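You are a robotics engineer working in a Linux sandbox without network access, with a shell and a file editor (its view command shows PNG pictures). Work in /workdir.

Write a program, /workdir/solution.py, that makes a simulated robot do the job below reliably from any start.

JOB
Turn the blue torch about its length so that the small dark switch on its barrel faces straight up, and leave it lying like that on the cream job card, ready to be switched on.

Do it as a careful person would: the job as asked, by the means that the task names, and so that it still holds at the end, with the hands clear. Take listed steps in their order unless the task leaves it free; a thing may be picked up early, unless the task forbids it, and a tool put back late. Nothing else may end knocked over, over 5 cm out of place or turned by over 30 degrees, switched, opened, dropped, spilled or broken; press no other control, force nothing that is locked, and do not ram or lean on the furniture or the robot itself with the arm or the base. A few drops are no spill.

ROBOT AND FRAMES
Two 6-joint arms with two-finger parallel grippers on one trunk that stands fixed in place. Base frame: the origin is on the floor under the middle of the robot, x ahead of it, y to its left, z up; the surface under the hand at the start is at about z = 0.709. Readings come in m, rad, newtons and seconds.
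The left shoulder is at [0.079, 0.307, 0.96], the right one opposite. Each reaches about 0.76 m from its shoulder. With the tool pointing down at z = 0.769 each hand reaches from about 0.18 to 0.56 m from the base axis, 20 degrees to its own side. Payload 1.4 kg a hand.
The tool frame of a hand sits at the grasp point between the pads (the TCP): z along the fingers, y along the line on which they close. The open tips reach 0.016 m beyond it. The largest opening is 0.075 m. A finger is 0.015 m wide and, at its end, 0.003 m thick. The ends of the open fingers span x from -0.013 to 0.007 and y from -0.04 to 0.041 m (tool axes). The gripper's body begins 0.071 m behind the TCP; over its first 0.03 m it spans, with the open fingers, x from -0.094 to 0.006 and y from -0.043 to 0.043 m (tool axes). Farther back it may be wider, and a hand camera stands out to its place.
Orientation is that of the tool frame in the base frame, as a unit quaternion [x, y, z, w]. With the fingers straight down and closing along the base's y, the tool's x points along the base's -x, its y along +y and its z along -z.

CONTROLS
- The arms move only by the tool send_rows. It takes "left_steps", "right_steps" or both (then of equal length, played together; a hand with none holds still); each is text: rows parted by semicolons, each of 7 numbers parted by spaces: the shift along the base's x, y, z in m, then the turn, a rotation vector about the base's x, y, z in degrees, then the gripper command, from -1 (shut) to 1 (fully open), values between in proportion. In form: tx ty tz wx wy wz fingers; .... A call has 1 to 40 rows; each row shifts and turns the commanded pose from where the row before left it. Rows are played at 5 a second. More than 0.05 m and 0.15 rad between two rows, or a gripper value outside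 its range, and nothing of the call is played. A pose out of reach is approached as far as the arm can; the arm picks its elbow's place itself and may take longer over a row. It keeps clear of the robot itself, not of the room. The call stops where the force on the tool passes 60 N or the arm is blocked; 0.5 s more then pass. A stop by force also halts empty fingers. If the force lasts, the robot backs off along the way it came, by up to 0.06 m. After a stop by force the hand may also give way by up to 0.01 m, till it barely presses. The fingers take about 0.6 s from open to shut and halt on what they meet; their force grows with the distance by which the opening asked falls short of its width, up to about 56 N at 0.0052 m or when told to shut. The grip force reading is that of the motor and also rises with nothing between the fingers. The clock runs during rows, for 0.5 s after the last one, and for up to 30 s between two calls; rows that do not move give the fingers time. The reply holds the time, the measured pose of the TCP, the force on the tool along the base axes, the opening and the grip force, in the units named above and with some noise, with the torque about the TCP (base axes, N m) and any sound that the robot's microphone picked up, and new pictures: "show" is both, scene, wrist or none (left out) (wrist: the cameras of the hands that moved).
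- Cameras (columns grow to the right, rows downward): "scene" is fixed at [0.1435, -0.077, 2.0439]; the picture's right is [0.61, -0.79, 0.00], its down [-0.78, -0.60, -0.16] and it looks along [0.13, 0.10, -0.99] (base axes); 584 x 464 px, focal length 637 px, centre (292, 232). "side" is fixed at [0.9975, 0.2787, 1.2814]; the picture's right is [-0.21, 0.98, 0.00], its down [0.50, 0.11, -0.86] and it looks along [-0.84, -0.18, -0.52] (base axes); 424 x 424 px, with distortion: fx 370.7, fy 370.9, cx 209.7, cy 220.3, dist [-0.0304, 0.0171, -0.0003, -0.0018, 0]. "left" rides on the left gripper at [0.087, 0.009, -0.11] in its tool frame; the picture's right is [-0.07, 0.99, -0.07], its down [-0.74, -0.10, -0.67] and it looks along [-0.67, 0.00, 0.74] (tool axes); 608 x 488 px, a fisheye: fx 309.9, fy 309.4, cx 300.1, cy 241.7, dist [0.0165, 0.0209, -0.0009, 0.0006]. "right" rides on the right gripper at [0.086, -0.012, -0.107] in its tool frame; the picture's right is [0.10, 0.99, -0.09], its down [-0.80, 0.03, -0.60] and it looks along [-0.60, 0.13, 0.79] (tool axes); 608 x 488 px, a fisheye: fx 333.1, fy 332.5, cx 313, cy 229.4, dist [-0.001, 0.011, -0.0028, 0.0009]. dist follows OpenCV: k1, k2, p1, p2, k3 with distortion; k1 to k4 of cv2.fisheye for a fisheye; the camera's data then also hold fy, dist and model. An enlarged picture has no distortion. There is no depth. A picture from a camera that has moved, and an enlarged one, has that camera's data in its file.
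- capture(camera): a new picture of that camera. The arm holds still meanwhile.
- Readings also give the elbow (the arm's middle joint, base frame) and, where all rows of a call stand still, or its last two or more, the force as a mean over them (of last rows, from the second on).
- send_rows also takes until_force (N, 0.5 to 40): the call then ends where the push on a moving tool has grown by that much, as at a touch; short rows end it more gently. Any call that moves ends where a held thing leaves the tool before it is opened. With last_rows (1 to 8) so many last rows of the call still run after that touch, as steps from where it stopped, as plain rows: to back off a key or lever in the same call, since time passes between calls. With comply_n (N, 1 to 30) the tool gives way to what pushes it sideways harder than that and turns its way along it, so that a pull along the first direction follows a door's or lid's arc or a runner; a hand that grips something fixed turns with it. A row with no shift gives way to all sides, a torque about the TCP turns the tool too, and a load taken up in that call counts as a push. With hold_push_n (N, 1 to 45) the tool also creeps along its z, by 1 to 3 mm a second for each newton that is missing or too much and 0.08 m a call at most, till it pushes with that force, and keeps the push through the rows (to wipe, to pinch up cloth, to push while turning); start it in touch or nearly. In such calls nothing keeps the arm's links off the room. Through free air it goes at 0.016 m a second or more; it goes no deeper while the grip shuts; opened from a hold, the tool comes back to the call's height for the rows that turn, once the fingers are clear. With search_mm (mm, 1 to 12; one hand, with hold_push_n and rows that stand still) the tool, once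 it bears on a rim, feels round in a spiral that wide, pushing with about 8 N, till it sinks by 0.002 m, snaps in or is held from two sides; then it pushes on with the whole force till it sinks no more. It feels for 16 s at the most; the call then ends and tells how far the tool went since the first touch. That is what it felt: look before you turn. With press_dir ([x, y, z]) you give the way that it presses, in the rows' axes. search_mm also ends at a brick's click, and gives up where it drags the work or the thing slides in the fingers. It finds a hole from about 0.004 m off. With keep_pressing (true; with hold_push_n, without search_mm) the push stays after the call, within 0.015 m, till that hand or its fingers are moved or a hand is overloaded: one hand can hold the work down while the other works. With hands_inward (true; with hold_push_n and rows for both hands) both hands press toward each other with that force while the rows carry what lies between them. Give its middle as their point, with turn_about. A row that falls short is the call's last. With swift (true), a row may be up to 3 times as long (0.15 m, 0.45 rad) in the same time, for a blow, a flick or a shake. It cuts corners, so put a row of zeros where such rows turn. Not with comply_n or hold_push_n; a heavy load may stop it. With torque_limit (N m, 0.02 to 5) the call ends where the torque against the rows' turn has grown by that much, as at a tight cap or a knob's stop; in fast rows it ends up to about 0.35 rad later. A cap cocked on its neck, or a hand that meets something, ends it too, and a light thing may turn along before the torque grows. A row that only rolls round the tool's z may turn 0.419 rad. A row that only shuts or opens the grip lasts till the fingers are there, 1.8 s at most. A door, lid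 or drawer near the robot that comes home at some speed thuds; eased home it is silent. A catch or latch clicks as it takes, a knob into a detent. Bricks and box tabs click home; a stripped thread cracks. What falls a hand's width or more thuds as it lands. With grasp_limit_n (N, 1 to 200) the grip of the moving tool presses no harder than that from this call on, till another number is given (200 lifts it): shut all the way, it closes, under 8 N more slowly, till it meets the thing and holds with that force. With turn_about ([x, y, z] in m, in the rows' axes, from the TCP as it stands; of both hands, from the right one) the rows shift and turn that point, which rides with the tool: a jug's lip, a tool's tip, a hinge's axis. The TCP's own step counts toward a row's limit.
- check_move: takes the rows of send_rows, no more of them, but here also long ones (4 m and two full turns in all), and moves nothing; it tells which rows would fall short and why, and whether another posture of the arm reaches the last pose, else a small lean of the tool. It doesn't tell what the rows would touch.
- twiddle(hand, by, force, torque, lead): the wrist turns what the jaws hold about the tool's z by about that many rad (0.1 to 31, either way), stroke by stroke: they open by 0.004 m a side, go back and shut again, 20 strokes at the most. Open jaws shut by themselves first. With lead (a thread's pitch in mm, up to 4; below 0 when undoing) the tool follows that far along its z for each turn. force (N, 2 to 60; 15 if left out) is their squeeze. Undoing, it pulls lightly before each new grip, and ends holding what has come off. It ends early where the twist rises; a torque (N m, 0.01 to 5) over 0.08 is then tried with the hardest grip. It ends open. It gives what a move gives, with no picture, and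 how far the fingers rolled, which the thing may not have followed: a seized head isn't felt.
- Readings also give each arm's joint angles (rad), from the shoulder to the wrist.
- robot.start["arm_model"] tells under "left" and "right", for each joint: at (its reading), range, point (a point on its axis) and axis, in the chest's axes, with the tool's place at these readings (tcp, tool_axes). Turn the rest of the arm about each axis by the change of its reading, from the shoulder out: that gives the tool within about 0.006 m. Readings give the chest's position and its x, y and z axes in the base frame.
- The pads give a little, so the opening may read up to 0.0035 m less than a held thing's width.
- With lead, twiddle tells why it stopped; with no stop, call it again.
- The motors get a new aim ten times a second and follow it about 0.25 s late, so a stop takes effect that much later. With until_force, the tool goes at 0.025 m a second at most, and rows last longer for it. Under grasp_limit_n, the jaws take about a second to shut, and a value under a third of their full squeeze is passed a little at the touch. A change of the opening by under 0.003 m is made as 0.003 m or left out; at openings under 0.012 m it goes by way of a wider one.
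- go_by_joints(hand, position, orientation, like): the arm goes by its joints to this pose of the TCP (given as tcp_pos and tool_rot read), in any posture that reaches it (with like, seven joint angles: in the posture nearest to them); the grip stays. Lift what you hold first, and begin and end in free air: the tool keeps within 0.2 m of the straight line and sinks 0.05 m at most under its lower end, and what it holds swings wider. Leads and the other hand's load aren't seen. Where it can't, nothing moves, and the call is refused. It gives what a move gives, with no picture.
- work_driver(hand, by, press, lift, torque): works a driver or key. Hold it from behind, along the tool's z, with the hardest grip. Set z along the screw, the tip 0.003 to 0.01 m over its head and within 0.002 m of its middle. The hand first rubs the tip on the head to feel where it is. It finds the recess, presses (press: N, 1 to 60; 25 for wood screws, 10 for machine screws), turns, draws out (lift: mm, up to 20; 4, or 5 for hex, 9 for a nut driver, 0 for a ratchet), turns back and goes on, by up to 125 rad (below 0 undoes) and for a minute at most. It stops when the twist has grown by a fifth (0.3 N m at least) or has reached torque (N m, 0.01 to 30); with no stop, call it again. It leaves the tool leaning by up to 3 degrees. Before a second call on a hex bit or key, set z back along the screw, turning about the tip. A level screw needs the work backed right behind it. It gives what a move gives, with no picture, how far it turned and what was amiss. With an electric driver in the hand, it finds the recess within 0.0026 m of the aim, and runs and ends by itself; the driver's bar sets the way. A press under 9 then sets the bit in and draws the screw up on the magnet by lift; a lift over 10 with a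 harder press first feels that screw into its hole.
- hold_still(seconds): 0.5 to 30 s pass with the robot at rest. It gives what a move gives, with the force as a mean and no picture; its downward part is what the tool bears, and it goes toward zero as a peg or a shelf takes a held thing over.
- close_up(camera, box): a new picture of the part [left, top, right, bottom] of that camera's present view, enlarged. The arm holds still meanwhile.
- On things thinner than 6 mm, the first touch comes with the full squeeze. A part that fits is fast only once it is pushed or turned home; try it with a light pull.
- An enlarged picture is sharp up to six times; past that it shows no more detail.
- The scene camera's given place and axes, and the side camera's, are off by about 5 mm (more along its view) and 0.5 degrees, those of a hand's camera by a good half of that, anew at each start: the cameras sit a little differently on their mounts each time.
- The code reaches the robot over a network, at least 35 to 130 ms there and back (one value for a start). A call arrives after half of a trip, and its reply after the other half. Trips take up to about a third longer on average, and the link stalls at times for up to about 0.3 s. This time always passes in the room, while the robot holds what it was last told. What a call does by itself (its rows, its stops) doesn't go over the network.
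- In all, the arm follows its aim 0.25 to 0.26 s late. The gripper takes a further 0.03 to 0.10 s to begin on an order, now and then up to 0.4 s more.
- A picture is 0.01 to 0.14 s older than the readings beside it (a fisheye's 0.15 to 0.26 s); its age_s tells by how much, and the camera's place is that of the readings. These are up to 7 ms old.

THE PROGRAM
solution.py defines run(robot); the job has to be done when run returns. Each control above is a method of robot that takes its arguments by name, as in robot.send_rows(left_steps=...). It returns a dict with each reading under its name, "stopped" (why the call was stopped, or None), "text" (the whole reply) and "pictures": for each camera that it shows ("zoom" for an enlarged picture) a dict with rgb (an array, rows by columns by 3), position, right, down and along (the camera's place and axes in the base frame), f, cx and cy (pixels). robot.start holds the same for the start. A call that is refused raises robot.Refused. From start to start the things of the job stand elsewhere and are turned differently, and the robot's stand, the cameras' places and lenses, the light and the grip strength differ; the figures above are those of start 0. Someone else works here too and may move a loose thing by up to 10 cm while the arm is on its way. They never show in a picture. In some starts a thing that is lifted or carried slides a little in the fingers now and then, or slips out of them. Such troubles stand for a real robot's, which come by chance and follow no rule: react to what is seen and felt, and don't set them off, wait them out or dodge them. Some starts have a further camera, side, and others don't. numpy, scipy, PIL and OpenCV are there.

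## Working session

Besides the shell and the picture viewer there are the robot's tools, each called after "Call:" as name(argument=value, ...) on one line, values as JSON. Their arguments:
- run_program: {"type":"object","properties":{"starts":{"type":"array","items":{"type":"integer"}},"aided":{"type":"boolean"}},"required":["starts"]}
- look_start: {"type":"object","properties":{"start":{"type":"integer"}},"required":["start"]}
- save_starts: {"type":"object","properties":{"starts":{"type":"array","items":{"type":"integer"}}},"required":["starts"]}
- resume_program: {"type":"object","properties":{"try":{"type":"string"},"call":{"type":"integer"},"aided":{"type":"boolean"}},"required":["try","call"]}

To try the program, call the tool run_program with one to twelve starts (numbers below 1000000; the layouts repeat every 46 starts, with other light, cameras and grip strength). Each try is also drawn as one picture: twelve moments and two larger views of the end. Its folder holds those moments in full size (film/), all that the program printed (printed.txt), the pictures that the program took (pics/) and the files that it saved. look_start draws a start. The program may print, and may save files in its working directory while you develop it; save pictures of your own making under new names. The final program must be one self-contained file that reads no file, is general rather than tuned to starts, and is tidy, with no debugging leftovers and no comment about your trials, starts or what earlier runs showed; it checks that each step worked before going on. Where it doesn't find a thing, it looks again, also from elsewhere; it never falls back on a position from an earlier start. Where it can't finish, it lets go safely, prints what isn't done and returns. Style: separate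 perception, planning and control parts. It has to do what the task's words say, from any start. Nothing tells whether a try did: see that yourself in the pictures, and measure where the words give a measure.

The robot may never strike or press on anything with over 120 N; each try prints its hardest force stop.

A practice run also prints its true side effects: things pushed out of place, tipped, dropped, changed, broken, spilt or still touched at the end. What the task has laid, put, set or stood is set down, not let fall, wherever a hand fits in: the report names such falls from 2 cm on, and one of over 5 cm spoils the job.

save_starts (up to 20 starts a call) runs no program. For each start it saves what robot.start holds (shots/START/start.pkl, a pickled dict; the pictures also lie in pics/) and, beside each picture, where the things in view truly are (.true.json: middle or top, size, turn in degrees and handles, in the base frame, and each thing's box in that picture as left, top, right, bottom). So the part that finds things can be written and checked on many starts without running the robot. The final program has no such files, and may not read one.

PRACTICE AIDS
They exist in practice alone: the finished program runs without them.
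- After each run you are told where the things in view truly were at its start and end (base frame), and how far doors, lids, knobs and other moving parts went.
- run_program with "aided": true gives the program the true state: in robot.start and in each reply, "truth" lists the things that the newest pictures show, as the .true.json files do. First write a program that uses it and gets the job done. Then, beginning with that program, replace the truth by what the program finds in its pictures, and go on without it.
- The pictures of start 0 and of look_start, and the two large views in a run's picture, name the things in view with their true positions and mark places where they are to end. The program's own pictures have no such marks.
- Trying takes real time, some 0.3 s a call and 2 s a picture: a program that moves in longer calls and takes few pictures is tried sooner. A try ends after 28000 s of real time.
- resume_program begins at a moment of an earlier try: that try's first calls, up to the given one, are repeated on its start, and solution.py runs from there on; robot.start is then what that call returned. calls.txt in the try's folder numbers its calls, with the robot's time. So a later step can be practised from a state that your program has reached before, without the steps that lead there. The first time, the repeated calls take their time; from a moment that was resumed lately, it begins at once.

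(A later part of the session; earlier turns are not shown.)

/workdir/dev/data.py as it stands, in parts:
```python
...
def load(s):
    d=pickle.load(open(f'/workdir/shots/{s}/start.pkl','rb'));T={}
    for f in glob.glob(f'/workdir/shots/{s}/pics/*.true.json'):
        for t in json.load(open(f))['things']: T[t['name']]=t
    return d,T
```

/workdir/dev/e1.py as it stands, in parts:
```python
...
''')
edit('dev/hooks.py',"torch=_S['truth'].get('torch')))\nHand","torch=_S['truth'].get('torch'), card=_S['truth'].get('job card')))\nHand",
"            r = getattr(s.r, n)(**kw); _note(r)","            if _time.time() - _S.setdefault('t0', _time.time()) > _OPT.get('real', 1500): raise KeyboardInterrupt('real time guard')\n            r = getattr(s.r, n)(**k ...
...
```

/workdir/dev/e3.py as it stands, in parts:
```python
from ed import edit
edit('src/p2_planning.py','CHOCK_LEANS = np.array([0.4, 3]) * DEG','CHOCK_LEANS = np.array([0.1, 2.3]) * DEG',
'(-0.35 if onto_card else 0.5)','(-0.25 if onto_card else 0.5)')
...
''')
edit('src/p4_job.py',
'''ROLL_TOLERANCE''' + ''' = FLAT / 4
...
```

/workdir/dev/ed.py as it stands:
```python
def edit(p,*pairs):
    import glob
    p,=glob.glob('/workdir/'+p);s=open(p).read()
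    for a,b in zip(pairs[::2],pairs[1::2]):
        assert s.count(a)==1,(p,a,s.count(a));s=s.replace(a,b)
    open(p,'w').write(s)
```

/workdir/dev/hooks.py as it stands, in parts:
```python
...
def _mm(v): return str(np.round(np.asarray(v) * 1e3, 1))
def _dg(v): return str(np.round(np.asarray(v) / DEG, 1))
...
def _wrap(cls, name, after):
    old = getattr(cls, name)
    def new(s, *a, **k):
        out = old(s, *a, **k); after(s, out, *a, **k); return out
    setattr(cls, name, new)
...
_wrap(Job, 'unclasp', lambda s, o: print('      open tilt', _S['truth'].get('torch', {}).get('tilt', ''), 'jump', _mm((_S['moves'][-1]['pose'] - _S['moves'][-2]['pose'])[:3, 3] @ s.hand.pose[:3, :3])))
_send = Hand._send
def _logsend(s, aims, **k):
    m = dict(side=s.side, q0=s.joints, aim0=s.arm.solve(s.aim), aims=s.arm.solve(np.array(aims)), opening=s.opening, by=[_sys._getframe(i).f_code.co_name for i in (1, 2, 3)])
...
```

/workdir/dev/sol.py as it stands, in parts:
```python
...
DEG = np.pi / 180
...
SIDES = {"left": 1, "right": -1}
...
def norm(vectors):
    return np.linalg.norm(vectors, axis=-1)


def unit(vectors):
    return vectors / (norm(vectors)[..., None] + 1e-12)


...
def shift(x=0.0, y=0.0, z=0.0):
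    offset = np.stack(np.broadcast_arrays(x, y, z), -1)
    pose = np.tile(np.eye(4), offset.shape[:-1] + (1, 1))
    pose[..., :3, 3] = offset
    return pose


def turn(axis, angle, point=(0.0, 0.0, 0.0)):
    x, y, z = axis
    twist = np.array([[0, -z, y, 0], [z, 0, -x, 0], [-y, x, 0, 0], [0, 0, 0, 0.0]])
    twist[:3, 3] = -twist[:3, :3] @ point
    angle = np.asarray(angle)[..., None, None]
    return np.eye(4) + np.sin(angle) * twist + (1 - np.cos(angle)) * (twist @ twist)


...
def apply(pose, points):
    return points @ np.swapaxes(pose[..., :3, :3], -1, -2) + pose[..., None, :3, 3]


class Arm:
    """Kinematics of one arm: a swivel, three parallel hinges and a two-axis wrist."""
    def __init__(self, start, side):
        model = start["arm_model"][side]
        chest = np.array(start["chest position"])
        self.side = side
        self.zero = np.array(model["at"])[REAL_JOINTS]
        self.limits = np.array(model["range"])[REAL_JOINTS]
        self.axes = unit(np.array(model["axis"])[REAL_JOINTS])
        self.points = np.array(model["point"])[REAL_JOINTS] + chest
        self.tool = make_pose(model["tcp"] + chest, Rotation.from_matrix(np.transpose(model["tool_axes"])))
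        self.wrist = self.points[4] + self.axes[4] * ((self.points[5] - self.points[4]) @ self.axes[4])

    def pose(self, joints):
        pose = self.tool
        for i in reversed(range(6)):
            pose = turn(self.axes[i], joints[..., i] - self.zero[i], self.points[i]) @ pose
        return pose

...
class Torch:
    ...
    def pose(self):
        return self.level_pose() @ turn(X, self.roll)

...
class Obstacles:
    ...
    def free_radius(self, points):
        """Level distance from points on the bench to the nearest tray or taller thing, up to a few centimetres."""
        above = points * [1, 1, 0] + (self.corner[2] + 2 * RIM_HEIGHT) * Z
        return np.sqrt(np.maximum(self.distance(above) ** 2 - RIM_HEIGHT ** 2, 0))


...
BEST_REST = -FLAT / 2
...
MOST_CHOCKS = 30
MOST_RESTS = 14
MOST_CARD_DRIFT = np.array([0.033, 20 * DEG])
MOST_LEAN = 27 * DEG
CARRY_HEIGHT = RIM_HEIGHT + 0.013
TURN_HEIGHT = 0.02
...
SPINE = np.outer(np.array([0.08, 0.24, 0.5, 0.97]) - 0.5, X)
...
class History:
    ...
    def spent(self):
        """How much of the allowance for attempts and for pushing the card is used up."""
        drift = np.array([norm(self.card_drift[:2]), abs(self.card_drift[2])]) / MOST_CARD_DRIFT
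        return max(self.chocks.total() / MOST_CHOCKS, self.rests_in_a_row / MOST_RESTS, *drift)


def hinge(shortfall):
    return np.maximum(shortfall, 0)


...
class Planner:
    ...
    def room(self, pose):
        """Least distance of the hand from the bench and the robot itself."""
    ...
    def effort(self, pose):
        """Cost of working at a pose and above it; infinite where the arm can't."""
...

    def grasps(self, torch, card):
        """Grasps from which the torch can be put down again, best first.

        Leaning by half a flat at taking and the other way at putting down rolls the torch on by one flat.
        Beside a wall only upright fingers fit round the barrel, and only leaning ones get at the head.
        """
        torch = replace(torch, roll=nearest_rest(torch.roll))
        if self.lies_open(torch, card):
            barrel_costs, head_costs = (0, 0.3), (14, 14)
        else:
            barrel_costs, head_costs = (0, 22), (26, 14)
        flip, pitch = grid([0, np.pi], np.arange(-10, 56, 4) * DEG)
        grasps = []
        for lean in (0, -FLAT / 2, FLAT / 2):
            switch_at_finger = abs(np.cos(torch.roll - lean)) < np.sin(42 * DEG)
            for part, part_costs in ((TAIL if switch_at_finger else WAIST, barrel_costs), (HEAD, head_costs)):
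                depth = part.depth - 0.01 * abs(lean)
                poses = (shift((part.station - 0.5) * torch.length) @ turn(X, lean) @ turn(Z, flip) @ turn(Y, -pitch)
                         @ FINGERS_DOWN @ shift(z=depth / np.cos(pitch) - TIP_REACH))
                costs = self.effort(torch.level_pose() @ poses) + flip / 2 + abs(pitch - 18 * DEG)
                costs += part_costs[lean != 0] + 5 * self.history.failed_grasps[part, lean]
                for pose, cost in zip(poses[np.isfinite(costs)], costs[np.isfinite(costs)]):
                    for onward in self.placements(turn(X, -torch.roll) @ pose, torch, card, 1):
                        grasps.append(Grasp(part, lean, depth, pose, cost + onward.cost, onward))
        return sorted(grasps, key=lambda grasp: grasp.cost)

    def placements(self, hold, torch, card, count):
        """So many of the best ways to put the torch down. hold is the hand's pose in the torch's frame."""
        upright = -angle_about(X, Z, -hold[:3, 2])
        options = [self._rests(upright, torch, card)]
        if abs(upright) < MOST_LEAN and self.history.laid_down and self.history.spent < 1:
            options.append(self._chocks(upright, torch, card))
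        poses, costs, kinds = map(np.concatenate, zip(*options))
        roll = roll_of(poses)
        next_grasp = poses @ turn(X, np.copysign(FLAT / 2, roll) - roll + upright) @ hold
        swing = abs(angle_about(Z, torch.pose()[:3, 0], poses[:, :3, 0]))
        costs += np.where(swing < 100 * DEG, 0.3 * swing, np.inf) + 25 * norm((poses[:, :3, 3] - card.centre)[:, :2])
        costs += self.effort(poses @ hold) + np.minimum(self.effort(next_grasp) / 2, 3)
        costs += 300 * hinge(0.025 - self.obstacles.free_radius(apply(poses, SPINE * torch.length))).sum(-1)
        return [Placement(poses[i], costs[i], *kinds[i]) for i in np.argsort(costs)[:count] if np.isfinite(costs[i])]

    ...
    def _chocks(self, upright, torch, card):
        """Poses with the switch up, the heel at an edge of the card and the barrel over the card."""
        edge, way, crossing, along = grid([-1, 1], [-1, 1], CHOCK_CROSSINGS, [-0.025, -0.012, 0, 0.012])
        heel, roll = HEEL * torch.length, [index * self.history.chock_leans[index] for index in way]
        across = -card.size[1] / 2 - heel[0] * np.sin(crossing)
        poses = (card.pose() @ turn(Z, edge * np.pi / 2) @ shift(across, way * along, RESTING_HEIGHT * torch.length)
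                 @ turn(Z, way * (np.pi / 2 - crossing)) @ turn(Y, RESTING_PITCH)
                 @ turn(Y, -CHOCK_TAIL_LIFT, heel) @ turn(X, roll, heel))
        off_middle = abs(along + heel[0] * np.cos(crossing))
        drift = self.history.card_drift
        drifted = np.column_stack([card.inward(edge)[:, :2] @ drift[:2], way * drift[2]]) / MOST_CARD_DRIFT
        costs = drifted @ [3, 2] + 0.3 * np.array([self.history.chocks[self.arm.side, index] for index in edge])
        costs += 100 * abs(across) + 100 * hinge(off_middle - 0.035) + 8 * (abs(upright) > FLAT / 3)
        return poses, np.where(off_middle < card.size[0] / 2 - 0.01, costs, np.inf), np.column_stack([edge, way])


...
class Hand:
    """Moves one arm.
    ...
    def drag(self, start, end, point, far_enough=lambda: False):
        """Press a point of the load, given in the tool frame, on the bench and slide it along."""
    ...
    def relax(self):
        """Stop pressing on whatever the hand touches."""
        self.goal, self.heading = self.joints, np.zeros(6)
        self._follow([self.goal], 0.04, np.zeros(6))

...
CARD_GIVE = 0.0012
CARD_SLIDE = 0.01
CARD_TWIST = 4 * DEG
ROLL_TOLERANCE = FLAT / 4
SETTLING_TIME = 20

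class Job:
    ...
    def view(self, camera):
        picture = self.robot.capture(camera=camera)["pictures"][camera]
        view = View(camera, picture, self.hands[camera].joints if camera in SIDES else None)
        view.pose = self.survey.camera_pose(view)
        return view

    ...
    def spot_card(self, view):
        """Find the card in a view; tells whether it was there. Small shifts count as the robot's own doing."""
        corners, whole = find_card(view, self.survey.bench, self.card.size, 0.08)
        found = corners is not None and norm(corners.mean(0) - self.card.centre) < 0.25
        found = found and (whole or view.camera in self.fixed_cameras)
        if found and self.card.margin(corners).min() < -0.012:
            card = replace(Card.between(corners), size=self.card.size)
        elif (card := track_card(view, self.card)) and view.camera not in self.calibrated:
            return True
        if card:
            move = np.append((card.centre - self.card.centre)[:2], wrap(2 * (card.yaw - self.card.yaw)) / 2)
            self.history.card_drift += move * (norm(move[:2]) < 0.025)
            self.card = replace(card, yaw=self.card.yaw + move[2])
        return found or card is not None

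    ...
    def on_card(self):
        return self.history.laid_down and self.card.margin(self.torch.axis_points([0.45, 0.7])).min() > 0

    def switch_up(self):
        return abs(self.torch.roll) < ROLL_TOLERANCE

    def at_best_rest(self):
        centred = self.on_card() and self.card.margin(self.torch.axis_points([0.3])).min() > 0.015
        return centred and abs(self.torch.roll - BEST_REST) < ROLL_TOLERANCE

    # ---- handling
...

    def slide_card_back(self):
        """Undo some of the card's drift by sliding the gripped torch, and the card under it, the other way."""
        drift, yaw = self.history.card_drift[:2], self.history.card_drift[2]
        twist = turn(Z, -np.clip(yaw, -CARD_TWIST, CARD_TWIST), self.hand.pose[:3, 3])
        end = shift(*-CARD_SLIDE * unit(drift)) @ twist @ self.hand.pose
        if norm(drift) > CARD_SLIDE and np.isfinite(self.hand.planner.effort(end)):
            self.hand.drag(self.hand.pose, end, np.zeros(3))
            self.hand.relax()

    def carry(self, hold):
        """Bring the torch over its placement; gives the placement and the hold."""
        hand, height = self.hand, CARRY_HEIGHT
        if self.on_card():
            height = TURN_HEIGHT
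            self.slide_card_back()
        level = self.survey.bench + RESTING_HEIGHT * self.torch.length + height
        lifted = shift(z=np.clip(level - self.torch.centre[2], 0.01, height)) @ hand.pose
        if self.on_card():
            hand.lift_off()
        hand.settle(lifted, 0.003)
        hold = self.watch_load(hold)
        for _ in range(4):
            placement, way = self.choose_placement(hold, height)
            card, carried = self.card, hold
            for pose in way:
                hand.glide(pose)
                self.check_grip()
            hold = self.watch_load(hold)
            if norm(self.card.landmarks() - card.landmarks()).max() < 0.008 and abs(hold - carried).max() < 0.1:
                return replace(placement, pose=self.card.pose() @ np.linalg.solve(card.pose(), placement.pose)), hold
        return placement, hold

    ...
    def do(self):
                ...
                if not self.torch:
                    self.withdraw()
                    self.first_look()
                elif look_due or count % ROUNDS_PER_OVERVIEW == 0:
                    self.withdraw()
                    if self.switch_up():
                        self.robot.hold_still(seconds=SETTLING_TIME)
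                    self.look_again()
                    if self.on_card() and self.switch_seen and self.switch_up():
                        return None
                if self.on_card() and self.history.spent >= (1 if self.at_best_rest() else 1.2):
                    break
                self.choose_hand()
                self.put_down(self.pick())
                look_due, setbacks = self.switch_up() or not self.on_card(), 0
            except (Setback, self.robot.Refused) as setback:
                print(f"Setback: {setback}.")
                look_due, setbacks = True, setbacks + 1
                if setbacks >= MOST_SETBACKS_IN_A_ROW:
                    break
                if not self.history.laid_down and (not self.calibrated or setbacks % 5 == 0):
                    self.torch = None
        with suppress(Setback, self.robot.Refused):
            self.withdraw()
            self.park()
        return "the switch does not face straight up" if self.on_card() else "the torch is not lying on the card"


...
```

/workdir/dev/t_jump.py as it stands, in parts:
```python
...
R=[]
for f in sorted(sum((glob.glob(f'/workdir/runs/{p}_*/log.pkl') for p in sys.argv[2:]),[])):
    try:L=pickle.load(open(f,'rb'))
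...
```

```bash
cd /workdir && md5sum solution.py && cat src/p[0-9]_*.py | md5sum && cd dev && python t_jump.py 0 030 031 032 033 034 035 036 037 044 046; python summ.py 044 046; grep -c slide ../runs/046*/printed.txt; grep -n -B1 -A6 "slide" ../runs/046*/printed.txt | grep -E "slide|card" | head -50
```

```text
e5086b079da047d29cc6e4b2cd0775a7  solution.py
e5086b079da047d29cc6e4b2cd0775a7  -
257
-1.1 -0.7 71 last step [2.1 3.4 5. ] total [13.3 16.7 19. ] card [ 3.5  8.2 11.9]
-0.7 -0.2 32 last step [1.9 3.6 4.6] total [12.4 16.6 20.7] card [ 4.1  8.2 13.9]
-0.2 0.3 38 last step [ 1.1  5.  13.9] total [14.3 20.5 24.2] card [ 6.2 18.3 23.7]
0.3 0.7 51 last step [1.6 2.8 5.6] total [12.5 15.5 21.9] card [ 3.2  6.6 12.9]
0.7 0.9 28 last step [1.4 4.2 6.1] total [12.  17.2 23.1] card [ 3.3  9.7 13. ]
0.9 1.1 37 last step [1.9 3.2 4.1] total [13.1 17.3 19. ] card [ 4.6  7.6 10. ]
82 <the right arm did not get where it was sent.> r6:rest21 r18/18:(>21) r18/18:(>2) => ('scene', '2.4', None) DONE
87 <the left arm did not get where it was sent.> ~ l34/-18H:rest-15 l42/-18:(>21) r34/18:(>20) r30/-18:(>20) r30/-18:(>21) r46/-18:(>-20) r50/18:rest-18 l46/-18:(>21) l42/18:(>21) r30/18:(>21) r46/-18:(>0) => ('scene', '2.5', None) DONE
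109 <the right arm did not get where it was sent.> <the fingers did not close on the torch.> r-2:rest21 r-2/18:(>4) => ('scene', '0.6', None) DONE
133 <the left arm did not get where it was sent.> l46:rest-163 l42/-18:rest-126 l46/-18:rest-15 l38/-18:(>3) => ('scene', '4.3', None) DONE
64300 => None []
0
```

```bash
cd /workdir/dev && cat > t_slide.py <<'E'
import glob,pickle,sys
from sol import *
np.set_printoptions(precision=1,suppress=True,linewidth=220)
R=[]
for f in sorted(sum((glob.glob(f'/workdir/runs/{p}_*/log.pkl') for p in sys.argv[1:]),[])):
    try:L=pickle.load(open(f,'rb'))
    except Exception: continue
    if 'arm_model' not in L['start']: continue
    arms={s:Arm(L['start'],s) for s in SIDES};M=L['moves']
    for i,m in enumerate(M):
        if 'relax' in m['by'] and 'drag' in M[i-1]['by']:
            j=i-1
            while 'drag' in M[j]['by']: j-=1
            if 'creep' in M[j]['by'] or not M[j].get('card'): continue
            a=arms[m['side']];p0=M[j]['pose'];out=unit((p0[:3,3]-a.points[0])*[1,1,0])
            d=(m['pose']-p0)[:3,3]*[1,1,0];way=unit(d)
            k=i
            while k<len(M)-1 and 'settle' not in M[k]['by']: k+=1
            while k<len(M)-1 and 'settle' in M[k]['by']: k+=1
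            cm=way@np.subtract(M[k]['card']['centre'],M[j]['card']['centre'])*1e3
            R.append((way@out,norm(d)*1e3,cm,M[i-1]['F'][2]))
R=np.array(R);print(len(R))
for lo,hi in ((-1.1,-.7),(-.7,-.2),(-.2,.3),(.3,.7),(.7,1.1)):
    k=(R[:,0]>lo)&(R[:,0]<=hi)
    if k.any():print(lo,hi,k.sum(),'hand',np.percentile(R[k,1],[10,50,90]),'card',np.percentile(R[k,2],[10,25,50,75,90]),'Fz',np.percentile(R[k,3],[10,50,90]))
E
python t_slide.py 030 031 032 033 034 035 036 037; ls /workdir/runs/04[6-9]* /workdir/runs/050* -d; tail -30 /workdir/runs/045_start64300/printed.txt | cut -c1-200
```

```text
166
-1.1 -0.7 55 hand [ 8.1  9.4 10.7] card [ 1.   2.9  8.5  9.8 10.9] Fz [0.9 2.  2.9]
-0.7 -0.2 21 hand [6.8 8.7 9.9] card [ 0.   5.6 10.  10.6 11.7] Fz [1.4 2.3 3.6]
-0.2 0.3 33 hand [ 5.3  9.1 11.6] card [ 0.   0.8  8.9 10.4 12.1] Fz [1.6 3.1 4.8]
0.3 0.7 19 hand [ 6.   8.9 10.9] card [ 0.   3.2  7.8  9.5 10.1] Fz [3.4 4.1 5.2]
0.7 1.1 38 hand [ 8.8 10.  11.1] card [ 0.1  4.8  7.1 10.3 11.1] Fz [1.6 3.2 4.5]
/workdir/runs/046_start64300
/workdir/runs/047_start64300
/workdir/runs/048_start64300
/workdir/runs/049_start64300
/workdir/runs/050_start64300
Setback: the torch was not seen lying on the card.
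The torch lies on the card with its switch straight up.
```

```bash
cd /workdir/dev && grep -n "def is_near" -A6 ../src/p1_perception.py && grep -n "def unit" -A4 ../src/p0_geometry.py && grep -n "def free_radius" -A8 ../src/p1_perception.py && python - <<'E'
from ed import edit
edit('src/p2_planning.py',
'''MOST_CARD_DRIFT = np.array([0.033, 20 * DEG])
''','''MOST_CARD_DRIFT = np.array([0.045, 27 * DEG])
DRIFT_TO_UNDO, DRIFT_TO_STOP_CHOCKING = 0.23, 0.75
''',
'''        """How much of the allowance for attempts and for pushing the card is used up."""
        drift = np.array([norm(self.card_drift[:2]), abs(self.card_drift[2])]) / MOST_CARD_DRIFT
        return max(self.chocks.total() / MOST_CHOCKS, self.rests_in_a_row / MOST_RESTS, *drift)
''','''        """How much of the allowance for attempts is used up."""
        return max(self.chocks.total() / MOST_CHOCKS, self.rests_in_a_row / MOST_RESTS)

    @property
    def drifted(self):
        """How much of the allowance for pushing the card is used up."""
        return max([norm(self.card_drift[:2]), abs(self.card_drift[2])] / MOST_CARD_DRIFT)
''',
'''    def grasps(self, torch, card):
''','''    def crowding(self, torch_pose, length):
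        """By how much a lying torch lacks room beside it."""
        return hinge(0.025 - self.obstacles.free_radius(apply(torch_pose, SPINE * length))).sum(-1)

    def slide_goal(self, pose, hold, length):
        """Where to slide the hand from pose so that the card under its torch goes back; None if there is no room."""
        drift, yaw = self.history.card_drift[:2], self.history.card_drift[2]
        twist = turn(Z, -np.clip(yaw, -CARD_TWIST, CARD_TWIST), pose[:3, 3])
        goal = shift(*-min(CARD_SLIDE, norm(drift)) * unit(drift)) @ twist @ pose
        before, after = self.crowding(np.array([pose, goal]) @ np.linalg.inv(hold), length)
        roomy = after <= max(before, 0.012) and self.effort(goal) < self.effort(pose) + 5
        return goal if roomy else None

    def grasps(self, torch, card):
''',
'''        if abs(upright) < MOST_LEAN and self.history.laid_down and self.history.spent < 1:
''','''        may_chock = self.history.laid_down and self.history.spent < 1 and self.history.drifted < DRIFT_TO_STOP_CHOCKING
        if may_chock and abs(upright) < MOST_LEAN:
''',
'''        costs += 300 * hinge(0.025 - self.obstacles.free_radius(apply(poses, SPINE * torch.length))).sum(-1)
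''','''        costs += 300 * self.crowding(poses, torch.length)
''',
'''drifted @ [3, 2] +''','''drifted @ [4, 2.7] +''',
'''MOST_LEAN = 27 * DEG
''','''CARD_SLIDE = 0.01
CARD_TWIST = 4 * DEG
MOST_LEAN = 27 * DEG
''')
edit('src/p4_job.py',
'''CARD_SLIDE = 0.01
CARD_TWIST = 4 * DEG
''','''LONGEST_OWN_PUSH = 0.055
''',
'''Small shifts count as the robot's own doing."""''','''Shifts during work on it are the robot's doing."""''',
'''            self.history.card_drift += move * (norm(move[:2]) < 0.025)
''','''            if self.history.laid_down and norm(move[:2]) < LONGEST_OWN_PUSH:
                self.history.card_drift += move
''',
'''        return centred and abs(self.torch.roll - BEST_REST) < ROLL_TOLERANCE
''','''        return centred and abs(self.torch.roll - BEST_REST) < ROLL_TOLERANCE and self.history.drifted < 1

    def missing(self):
        """What the job still lacks, as last seen, or None."""
        if not self.on_card():
            return "the torch is not lying on the card"
        if not (self.switch_seen and self.switch_up()):
            return "the switch does not face straight up"
        return None if self.history.drifted < 1 else "the card has been pushed out of its place"
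''',
'''    def slide_card_back(self):
        """Undo some of the card's drift by sliding the gripped torch, and the card under it, the other way."""
        drift, yaw = self.history.card_drift[:2], self.history.card_drift[2]
        twist = turn(Z, -np.clip(yaw, -CARD_TWIST, CARD_TWIST), self.hand.pose[:3, 3])
        end = shift(*-CARD_SLIDE * unit(drift)) @ twist @ self.hand.pose
        if norm(drift) > CARD_SLIDE and np.isfinite(self.hand.planner.effort(end)):
            self.hand.drag(self.hand.pose, end, np.zeros(3))
            self.hand.relax()
''','''    def slide_card_back(self, hold):
        """Undo the card's drift by sliding the gripped torch the other way, for as long as the card goes with it."""
        hand, earlier = self.hand, np.inf
        while DRIFT_TO_UNDO < self.history.drifted < earlier - 0.08:
            earlier, goal = self.history.drifted, hand.planner.slide_goal(hand.pose, hold, self.torch.length)
            if goal is not None:
                hand.drag(hand.pose, goal, np.zeros(3))
                hand.relax()
                self.spot_card(self.view(hand.side))
''',
'''            self.slide_card_back()
''','''            self.slide_card_back(hold)
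''',
'''                    if self.on_card() and self.switch_seen and self.switch_up():
''','''                    if not self.missing():
''',
'''        return "the switch does not face straight up" if self.on_card() else "the torch is not lying on the card"
''','''        return self.missing() or "the result could not be checked"
''')
h=open('hooks.py').read()
if 'slide_goal' not in h:
    h=h.replace("_send = Hand._send\n","_wrap(Planner, 'slide_goal', lambda s, o, p, h, l: print('      goal', o is not None, 'drift', _mm(s.history.card_drift[:2]), _dg(s.history.card_drift[2]), 'crowd %.4f' % s.crowding(p @ np.linalg.inv(h), l), 'effort %.1f' % s.effort(p)))\n_wrap(Job, 'slide_card_back', lambda s, o, h: print('      left drift', _mm(s.history.card_drift[:2]), _dg(s.history.card_drift[2])))\n_wrap(Job, 'do', lambda s, o: print('end drift', _mm(s.history.card_drift[:2]), _dg(s.history.card_drift[2])))\n_send = Hand._send\n")
    open('hooks.py','w').write(h)
E
./build.sh hooks; awk 'length>120' sol.py; python -c "import sol"; python -m pyflakes sol.py 2>/dev/null; cat t_plan2.py | head -40
```

```text
46:    def is_near(self, other, distance):
47-        return norm(self.landmarks() - other.landmarks()).max() < distance and abs(wrap(self.roll - other.roll)) < 0.25
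48-
49-
50-@dataclass
51-class Card:
52-    """Its x runs along the long side; it lies on the bench, so it also gives the bench's height."""
39:def unit(vectors):
40-    return vectors / (norm(vectors)[..., None] + 1e-12)
41-
42-
43-def angle_about(axis, start, end):
598:    def free_radius(self, points):
599-        """Level distance from points on the bench to the nearest tray or taller thing, up to a few centimetres."""
600-        above = points * [1, 1, 0] + (self.corner[2] + 2 * RIM_HEIGHT) * Z
601-        return np.sqrt(np.maximum(self.distance(above) ** 2 - RIM_HEIGHT ** 2, 0))
602-
603-
import sys,time,glob,json
from sol import *
from data import load
from multiprocessing import Pool
def parked(s):
    for d in sorted(glob.glob(f'/workdir/runs/*_start{s}'))[::-1]:
        F=sorted(glob.glob(d+'/pics/*scene.png'),key=lambda f:int(f.split('/')[-1].split('_')[0]))
        if len(F)>1 and F[0].endswith('000_scene.png'):
            return View('scene',dict(json.load(open(F[1][:-3]+'json')),rgb=cv2.imread(F[1])[...,::-1].copy()))
def one(s):
    d,T=load(s);t=T['torch'];c=T['job card'];rng=np.random.default_rng(s)
    arms={h:Arm(d,h) for h in SIDES};sv=Survey(arms);sv.values['bench'][0]=c['centre'][2];L=t['size'][0]/1.012
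    card=Card(np.array(c['centre']),c['yaw']*DEG,np.array(c['size'][:2]))
    to=Torch(np.array(t['centre'])-[0,0,.002],(t['yaw']+180)*DEG,3*DEG,L,(18-t['tilt'])*DEG)
    ob=Obstacles(parked(s),card,to);line_=f'{s:2d} '
    hist=History();PP={h:Planner(arms[h],sv,hist) for h in SIDES};cal={min(PP,key=lambda h:PP[h].reach(card.pose()))};nch=0
    if min(P.reach(card.pose()) for P in PP.values())<CRAMPED_REACH: cal=set(SIDES)
    for P in PP.values():P.obstacles=ob
    gaps=[];last=None
    for k in range(16):
        B=[]
        for h,P in PP.items():
            on=k and card.margin(to.centre)>0
            if on and h not in cal: continue
            gs=P.grasps(to,card)
            if gs:B.append((gs[0].cost+4*(h not in cal)+(h!=last),h,P,gs[0]))
        if not B: line_+=' NONE';break
        _,h,P,G_=min(B);last=h;cal.add(h);g=G_.pose;hold=turn(X,-to.roll)@g;pl=G_.onward;e=Torch.at(pl.pose,L);G=to.level_pose()@g;H_=pl.pose@hold
        S=np.array([G,hover(G),H_,hover(H_)]);gaps.append([P.clearance(S).min(),P.wrist_clearance(S).min()])
        line_+=(h[0].upper()+'-+'[int(pl.edge>0)] if pl.edge else h[0])+('H' if G_.part is HEAD else '')+('u' if pl.edge and G_.lean==0 else '')+f'{G_.cost:.0f} '
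        hist.rests_in_a_row=1
        to=e
        if pl.edge:
            nch+=1;hist.chocks[h,pl.edge]+=1
            to=replace(e,roll=rng.choice([-18,18])*DEG,pitch=3*DEG)
            if nch==8:break
    gaps=np.array(gaps)*1e3
    return f'first {gaps[0].min():4.0f} hand {gaps[1:,0].min():4.0f} wrist {gaps[1:,1].min():4.0f} | '+line_
if __name__=='__main__':
    with Pool(4) as p:R=p.map(one,[int(a) for a in sys.argv[1:]] or [*range(46),87],1)
```

Call:
run_program(starts=[64300,130,176,87], aided=true)

```text
start 64300: the program ran to its end; ended at 745 s after 561 calls; force stops 0; side effects: none; picture: runs/051_start64300/film.png
truly, at the start (base frame, m): torch middle [0.34, 0.151, 0.702], turned -173.0 degrees; job card middle [0.435, 0.024, 0.683], turned -116.0 degrees; shaft blank middle [0.539, -0.178, 0.841], turned -174.0 degrees; shaft blank middle [0.549, -0.164, 0.847], turned -176.0 degrees; dark green tray middle [0.349, 0.218, 0.697], turned -173.0 degrees; shaft blank middle [0.574, -0.188, 0.852], turned 7.0 degrees; shaft blank middle [0.569, -0.2, 0.855], turned 5.0 degrees; shaft blank middle [0.589, -0.156, 0.854], turned -171.0 degrees; shaft blank middle [0.337, 0.171, 0.69], turned -82.0 degrees; shaft blank middle [0.587, -0.197, 0.847], turned 3.0 degrees; shaft blank middle [0.598, -0.187, 0.845], turned -3.0 degrees; shaft blank middle [0.605, -0.206, 0.847], turned 2.0 degrees; shaft blank middle [0.612, -0.221, 0.848], turned -6.0 degrees; dog thumb screw middle [0.448, -0.304, 0.688], turned to 0.0 degrees (shut 0.0, open 810.0); driving dog middle [0.418, -0.321, 0.688], turned -151.0 degrees; shaft blank middle [0.635, -0.188, 0.842], turned -4.0 degrees
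truly, at the end (base frame, m): torch middle [0.417, 0.029, 0.703], turned 114.0 degrees; job card middle [0.44, 0.02, 0.683], turned -111.0 degrees; steel shaft stand middle [0.358, 0.51, 0.701], turned -162.0 degrees; driving dog middle [0.418, -0.321, 0.688], turned -151.0 degrees; dark green tray middle [0.349, 0.218, 0.697], turned -173.0 degrees; red parts bin middle [0.461, 0.428, 0.707], turned -152.0 degrees; dog thumb screw middle [0.448, -0.304, 0.688], turned to 0.0 degrees (shut 0.0, open 810.0); shaft blank middle [0.465, -0.434, 0.686], turned -169.0 degrees; shaft blank middle [0.539, -0.178, 0.841], turned -174.0 degrees; feed handwheel middle [0.225, -0.686, 0.773], turned to 0.0 degrees (shut -720.0, open 720.0); infeed lever middle [0.362, -0.725, 0.873], turned to 0.0 degrees (shut 0.0, open 50.0); shaft blank middle [0.337, 0.171, 0.69], turned -82.0 degrees; feed rate knob middle [0.292, -0.747, 0.87], turned to 0.0 degrees (shut 0.0, open 180.0); shaft blank middle [0.549, -0.164, 0.847], turned -176.0 degrees; second dwell knob middle [0.42, -0.728, 0.87], turned to 0.0 degrees (shut 0.0, open 180.0); spark-out knob middle [0.144, -0.77, 0.874], turned to 0.0 degrees (shut 0.0, open 180.0)
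truly, parts that move: dog thumb screw turns from 0 (shut) to 810 (open) degrees: 0 at the start, 0 to 0 on the way, 0 at the end; yellow gauge case lid turns from 0 (shut) to 110 (open) degrees: -0 at the start, -0 to -0 on the way, -0 at the end; feed handwheel turns from -720 (shut) to 720 (open) degrees: 0 at the start, 0 to 0 on the way, 0 at the end; infeed lever turns from 0 (shut) to 50 (open) degrees: 0 at the start, 0 to 0 on the way, 0 at the end; second dwell knob turns from 0 (shut) to 180 (open) degrees: 0 at the start, 0 to 0 on the way, 0 at the end; dog screw stem slides from 0 (shut) to 3 (open) mm: -0 at the start, -0 to -0 on the way, -0 at the end; feed rate knob turns from 0 (shut) to 180 (open) degrees: 0 at the start, 0 to 0 on the way, 0 at the end; spark-out knob turns from 0 (shut) to 180 (open) degrees: 0 at the start, 0 to 0 on the way, 0 at the end

start 130: the program ran to its end; ended at 347 s after 224 calls; force stops 0; side effects: none; picture: runs/051_start130/film.png
truly, at the start (base frame, m): torch middle [0.34, 0.15, 0.703], turned -174.0 degrees; job card middle [0.435, 0.024, 0.683], turned -116.0 degrees; shaft blank middle [0.539, -0.179, 0.841], turned -174.0 degrees; shaft blank middle [0.549, -0.164, 0.847], turned -176.0 degrees; shaft blank middle [0.557, -0.196, 0.841], turned -3.0 degrees; shaft blank middle [0.569, -0.2, 0.855], turned 5.0 degrees; shaft blank middle [0.574, -0.189, 0.852], turned 7.0 degrees; shaft blank middle [0.589, -0.156, 0.854], turned -171.0 degrees; shaft blank middle [0.563, -0.225, 0.841], turned -3.0 degrees; shaft blank middle [0.586, -0.198, 0.847], turned 3.0 degrees; shaft blank middle [0.6, -0.114, 0.841], turned 93.0 degrees; shaft blank middle [0.577, -0.227,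 0.848], turned -2.0 degrees; shaft blank middle [0.598, -0.187, 0.845], turned -3.0 degrees; shaft blank middle [0.589, -0.212, 0.841], turned -7.0 degrees; shaft blank middle [0.574, -0.242, 0.841], turned -5.0 degrees; shaft blank middle [0.605, -0.207, 0.847], turned 2.0 degrees
truly, at the end (base frame, m): torch middle [0.428, 0.021, 0.703], turned -156.0 degrees; job card middle [0.452, 0.021, 0.683], turned -107.0 degrees; steel shaft stand middle [0.358, 0.51, 0.701], turned -162.0 degrees; driving dog middle [0.417, -0.321, 0.688], turned -151.0 degrees; dark green tray middle [0.35, 0.218, 0.697], turned -173.0 degrees; red parts bin middle [0.462, 0.428, 0.707], turned -152.0 degrees; shaft blank middle [0.563, -0.225, 0.841], turned -3.0 degrees; shaft blank middle [0.465, -0.434, 0.686], turned -169.0 degrees; shaft blank middle [0.574, -0.242, 0.841], turned -5.0 degrees; shaft blank middle [0.539, -0.179, 0.841], turned -174.0 degrees; feed handwheel middle [0.225, -0.686, 0.773], turned to 0.0 degrees (shut -720.0, open 720.0); infeed lever middle [0.362, -0.725, 0.873], turned to 0.0 degrees (shut 0.0, open 50.0); shaft blank middle [0.557, -0.196, 0.841], turned -3.0 degrees; shaft blank middle [0.337, 0.167, 0.69], turned -84.0 degrees; shaft blank middle [0.577, -0.227, 0.848], turned -2.0 degrees; shaft blank middle [0.569, -0.2, 0.855], turned 5.0 degrees
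truly, parts that move: dog thumb screw turns from 0 (shut) to 810 (open) degrees: 0 at the start, 0 to 0 on the way, 0 at the end; feed handwheel turns from -720 (shut) to 720 (open) degrees: 0 at the start, 0 to 0 on the way, 0 at the end; infeed lever turns from 0 (shut) to 50 (open) degrees: 0 at the start, 0 to 0 on the way, 0 at the end; yellow gauge case lid turns from 0 (shut) to 110 (open) degrees: -0 at the start, -0 to -0 on the way, -0 at the end; dog screw stem slides from 0 (shut) to 3 (open) mm: -0 at the start, -0 to -0 on the way, -0 at the end

start 176: the program ran to its end; ended at 259 s after 166 calls; force stops 0; side effects: none; picture: runs/051_start176/film.png
truly, at the start (base frame, m): torch middle [0.342, 0.143, 0.704], turned -171.0 degrees; job card middle [0.435, 0.024, 0.683], turned -116.0 degrees; dark green tray middle [0.349, 0.218, 0.697], turned -173.0 degrees; shaft blank middle [0.337, 0.167, 0.69], turned -83.0 degrees; shaft blank middle [0.539, -0.178, 0.841], turned -174.0 degrees; shaft blank middle [0.589, -0.156, 0.854], turned -171.0 degrees; shaft blank middle [0.612, -0.221, 0.848], turned -6.0 degrees; shaft blank middle [0.635, -0.188, 0.842], turned -4.0 degrees; dog thumb screw middle [0.448, -0.304, 0.688], turned to 0.0 degrees (shut 0.0, open 810.0); driving dog middle [0.418, -0.321, 0.688], turned -151.0 degrees; red parts bin middle [0.461, 0.428, 0.707], turned -152.0 degrees; shaft blank middle [0.647, -0.212, 0.848], turned -9.0 degrees; shaft blank middle [0.645, -0.235, 0.841], turned -5.0 degrees; yellow gauge case lid middle [0.644, 0.084, 0.709], turned to -0.0 degrees (shut 0.0, open 110.0); shaft blank middle [0.666, -0.233, 0.841], turned -3.0 degrees; steel shaft stand middle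 [0.358, 0.51, 0.701], turned -162.0 degrees
truly, at the end (base frame, m): torch middle [0.408, 0.02, 0.703], turned -159.0 degrees; job card middle [0.438, 0.024, 0.683], turned -114.0 degrees; steel shaft stand middle [0.358, 0.51, 0.701], turned -162.0 degrees; driving dog middle [0.418, -0.321, 0.688], turned -151.0 degrees; dark green tray middle [0.349, 0.218, 0.697], turned -173.0 degrees; red parts bin middle [0.461, 0.428, 0.707], turned -152.0 degrees; dog thumb screw middle [0.448, -0.304, 0.688], turned to 0.0 degrees (shut 0.0, open 810.0); shaft blank middle [0.539, -0.178, 0.841], turned -174.0 degrees; shaft blank middle [0.465, -0.434, 0.686], turned -169.0 degrees; feed handwheel middle [0.225, -0.686, 0.773], turned to 0.0 degrees (shut -720.0, open 720.0); infeed lever middle [0.362, -0.725, 0.873], turned to 0.0 degrees (shut 0.0, open 50.0); shaft blank middle [0.337, 0.167, 0.69], turned -83.0 degrees; feed rate knob middle [0.292, -0.747, 0.87], turned to 0.0 degrees (shut 0.0, open 180.0); second dwell knob middle [0.42, -0.728, 0.87], turned to 0.0 degrees (shut 0.0, open 180.0); shaft blank middle [0.612, -0.221, 0.848], turned -6.0 degrees; shaft blank middle [0.589, -0.156, 0.854], turned -171.0 degrees
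truly, parts that move: dog thumb screw turns from 0 (shut) to 810 (open) degrees: 0 at the start, 0 to 0 on the way, 0 at the end; yellow gauge case lid turns from 0 (shut) to 110 (open) degrees: -0 at the start, -0 to -0 on the way, -0 at the end; comparator plunger slides from 0 (shut) to 11 (open) mm: -0 at the start, -0 to -0 on the way, -0 at the end; comparator lever turns from 0 (shut) to 50 (open) degrees: -0 at the start, -0 to -0 on the way, -0 at the end; feed handwheel turns from -720 (shut) to 720 (open) degrees: 0 at the start, 0 to 0 on the way, 0 at the end; infeed lever turns from 0 (shut) to 50 (open) degrees: 0 at the start, 0 to 0 on the way, 0 at the end; second dwell knob turns from 0 (shut) to 180 (open) degrees: 0 at the start, 0 to 0 on the way, 0 at the end; table speed knob turns from 0 (shut) to 180 (open) degrees: 0 at the start, 0 to 0 on the way, 0 at the end

start 87: the program ran to its end; ended at 2282 s after 1805 calls; force stops 0; side effects: torch is still touched; picture: runs/051_start87/film.png
truly, at the start (base frame, m): torch middle [0.564, 0.089, 0.747], turned 175.0 degrees; job card middle [0.603, -0.069, 0.723], turned 168.0 degrees; shaft blank middle [0.668, -0.292, 0.89], turned 169.0 degrees; shaft blank middle [0.682, -0.281, 0.896], turned 167.0 degrees; driving dog middle [0.523, -0.391, 0.729], turned 148.0 degrees; shaft blank middle [0.681, -0.315, 0.89], turned -20.0 degrees; shaft blank middle [0.691, -0.323, 0.904], turned -12.0 degrees; shaft blank middle [0.7, -0.313, 0.901], turned -10.0 degrees; shaft blank middle [0.692, -0.352, 0.897], turned -18.0 degrees; shaft blank middle [0.725, -0.285, 0.903], turned 173.0 degrees; shaft blank middle [0.684, -0.366, 0.89], turned -22.0 degrees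; shaft blank middle [0.71, -0.326, 0.896], turned -14.0 degrees; shaft blank middle [0.566, 0.111, 0.731], turned -96.0 degrees; shaft blank middle [0.708, -0.342, 0.89], turned -24.0 degrees; shaft blank middle [0.749, -0.246, 0.89], turned 77.0 degrees; shaft blank middle [0.777, -0.27, 0.896], turned 78.0 degrees
truly, at the end (base frame, m): torch middle [0.624, -0.023, 0.753], turned 127.0 degrees; job card middle [0.608, -0.064, 0.723], turned 154.0 degrees; shaft blank middle [0.567, 0.112, 0.731], turned -96.0 degrees; dark green tray middle [0.591, 0.161, 0.737], turned 174.0 degrees; yellow gauge case lid middle [0.9, -0.095, 0.751], turned to -0.0 degrees (shut 0.0, open 110.0); yellow gauge case middle [0.901, -0.095, 0.735], turned 125.0 degrees; shaft blank middle [0.749, -0.246, 0.89], turned 77.0 degrees; shaft blank middle [0.682, -0.281, 0.896], turned 167.0 degrees; shaft blank middle [0.668, -0.292, 0.89], turned 169.0 degrees; shaft blank middle [0.782, -0.264, 0.89], turned 78.0 degrees; shaft blank middle [0.725, -0.285, 0.903], turned 173.0 degrees; shaft blank middle [0.777, -0.27, 0.896], turned 78.0 degrees; shaft blank middle [0.681, -0.315, 0.89], turned -20.0 degrees; shaft blank middle [0.7, -0.313, 0.901], turned -10.0 degrees; shaft blank middle [0.83, -0.255, 0.89], turned 78.0 degrees; shaft blank middle [0.691, -0.323, 0.904], turned -12.0 degrees
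truly, parts that move: feed handwheel turns from -720 (shut) to 720 (open) degrees: 0 at the start, 0 to 0 on the way, 0 at the end; dog screw stem slides from 0 (shut) to 3 (open) mm: -0 at the start, -0 to -0 on the way, -0 at the end; dog thumb screw turns from 0 (shut) to 810 (open) degrees: 0 at the start, 0 to 0 on the way, 0 at the end; yellow gauge case lid turns from 0 (shut) to 110 (open) degrees: -0 at the start, -0 to -0 on the way, -0 at the end; spark-out knob turns from 0 (shut) to 180 (open) degrees: 0 at the start, 0 to 0 on the way, 0 at the end; feed rate knob turns from 0 (shut) to 180 (open) degrees: 0 at the start, 0 to 0 on the way, 0 at the end; infeed lever turns from 0 (shut) to 50 (open) degrees: 0 at the start, 0 to 0 on the way, 0 at the end
```

```bash
cd /workdir && cp dev/solution_045.py solution.py && cd dev && python summ.py 051; for s in 64300 130 176; do echo == $s; grep -E "goal|drift" ../runs/051_start$s/printed.txt; done; echo; tail -50 ../runs/051_start87/printed.txt | cut -c1-190 | grep -v '^ *$'
```

```text
87 l46:rest-46 <slip> l42/-18:(2>18) r30/18:(3>18) ~ r30/-18:rest20 <slip> l42/-18:(1>18) ~ <slip> l46/-18:(0>18) <the torch was not seen lying on the card.> r26/18:(2>18) r30/-18:(0>18) r42/-18:(0>-18) r50/18:(0>18) r38:(0>15) <the torch was not seen lying on the card.> r38/-18:(-3>-18) <slip> r34/-18:(1>18) l46/-18:(0>18) l42/18:(0>-18) <the torch is not under the fingers.> <the torch is not under the fingers.> <the torch is not under the fingers.> l50/-18:rest19 ~ r30/18:(3>18) r30/-18:(0>-18) r38/18:(1>18) r30/-18:(0>18) => ('left', '-17.7', '36') []
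130 l22:rest-92 l38/-18:rest-40 ~ l30/-18:(-14>-18) l30/-18:(0>3) => ('scene', '5.5', '15') DONE
176 l22:rest-54 l42/-18:rest-18 l26/-18:(1>2) => ('scene', '4.4', '16') DONE
64300 l18:rest-91 l46/-18:rest-55 l46/-18:rest-16 l46/-18:(2>18) l50/18:(1>18) l54/18:(0>18) l46:(0>-18) l18/18:(1>2) => ('scene', '-3.0', '20') DONE
== 64300
      left drift [-0.3  0.4] -0.0
      left drift [ 6.1 -1.1] 3.0
      left drift [ 8.5 -0.1] 2.6
      goal True drift [11.   0.7] 5.0 crowd 0.0000 effort 1.3
      left drift [5.9 1.7] 2.3
      goal True drift [12.6 -1. ] 8.6 crowd 0.0000 effort 0.9
      left drift [14.   2.9] 5.9
      goal True drift [18.7  2.6] 11.8 crowd 0.0000 effort 0.0
      left drift [16.  -0.3] 10.0
      goal True drift [22.9 -5. ] 9.5 crowd 0.0000 effort 0.0
      goal True drift [16.4 -4.9] 7.8 crowd 0.0000 effort 0.0
      left drift [ 5.9 -5.7] 5.1
end drift [ 7.7 -3.9] 4.8
== 130
      left drift [0.8 1. ] 0.3
      left drift [ 2.5 -2.1] 0.2
      left drift [ 5.  -1.1] 1.3
end drift [16.8 -5.1] 8.3
== 176
      left drift [ 0.4 -0.2] 0.2
      left drift [-0.4  1.3] -0.5
end drift [ 3.4 -0.8] 1.5

      settle [0.3 0.2 0.3] F [1.5, -1.8, 1.0] w 0.0426
      creep [0.4 1.  0.3] F [-7.4, 5.8, 1.9] w 0.0426 [0.714, 0.778]
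      shut 0.172 L F [-6.7, 4.9, 1.5] w 0.0289
      goal False drift [ 4.  11.8] -14.4 crowd 0.0000 effort 0.8
      left drift [ 4.  11.8] -14.4
      settle [-0.6  0.9 -3.8] F [2.2, -2.3, -5.1] w 0.0289
      v265 left card True [ 0.618 -0.051  0.72 ] 155.6 | err [10.3 12.6 -3. ]
      hold [0. 0. 0.] aside 0.1 turn [0. 0. 0.]
  place edge 1 way 1 cost 6.4 [ 0.631 -0.023  0.741] yaw -52.4 pitch 2.3 roll 0.1 
      v266 left card True [ 0.617 -0.051  0.72 ] 155.1 | err [ 8.7 13.4 -3. ]
      hold [0. 0. 0.] aside 0.1 turn [0. 0. 0.]
Traceback (most recent call last):
  File "solution.py", line 1774, in run
    try: _run(_Robot(robot))
         ~~~~^^^^^^^^^^^^^^^
  File "solution.py", line 1676, in run
    problem = Job(robot).do()
  File "solution.py", line 1707, in new
    out = old(s, *a, **k); after(s, out, *a, **k); return out
  File "solution.py", line 1660, in do
    self.put_down(self.pick())
    ~~~~~~~~~~~~~^^^^^^^^^^^^^
  File "solution.py", line 1615, in put_down
    self.chock(placement, hold, min(level, self.survey.bench + 0.008))
    ~~~~~~~~~~^^^^^^^^^^^^^^^^^^^^^^^^^^^^^^^^^^^^^^^^^^^^^^^^^^^^^^^^
  File "solution.py", line 1608, in chock
    hand.creep(shift(z=0.001) @ start, -Z)
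    ~~~~~~~~~~^^^^^^^^^^^^^^^^^^^^^^^^^^^^
  File "solution.py", line 1707, in new
    out = old(s, *a, **k); after(s, out, *a, **k); return out
  File "solution.py", line 1224, in creep
    self.glide(shift(*(-asked * direction)) @ pose)
    ~~~~~~~~~~^^^^^^^^^^^^^^^^^^^^^^^^^^^^^^^^^^^^^
  File "solution.py", line 1203, in glide
    self._follow(self.planner.joints_for(poses), 0.04, np.clip(trim, -MOST_TRIM, MOST_TRIM))
    ~~~~~~~~~~~~^^^^^^^^^^^^^^^^^^^^^^^^^^^^^^^^^^^^^^^^^^^^^^^^^^^^^^^^^^^^^^^^^^^^^^^^^^^^
  File "solution.py", line 1177, in _follow
    self._send([*aims[1:], aims[-1]])
    ~~~~~~~~~~^^^^^^^^^^^^^^^^^^^^^^^
  File "solution.py", line 1762, in _logsend
    try: _send(s, aims, **k)
         ~~~~~^^^^^^^^^^^^^^
  File "solution.py", line 1156, in _send
    reply = self.robot.send_rows(**self._rows(batch), **options)
  File "solution.py", line 1697, in f
    if _time.time() - _S.setdefault('t0', _time.time()) > _OPT.get('real', 1500): raise KeyboardInterrupt('real time guard')
                                                                                  ^^^^^^^^^^^^^^^^^^^^^^^^^^^^^^^^^^^^^^^^^^
KeyboardInterrupt: real time guard
clock 2282.4 cpu 134 real 3001 views 267 moves 1487
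```

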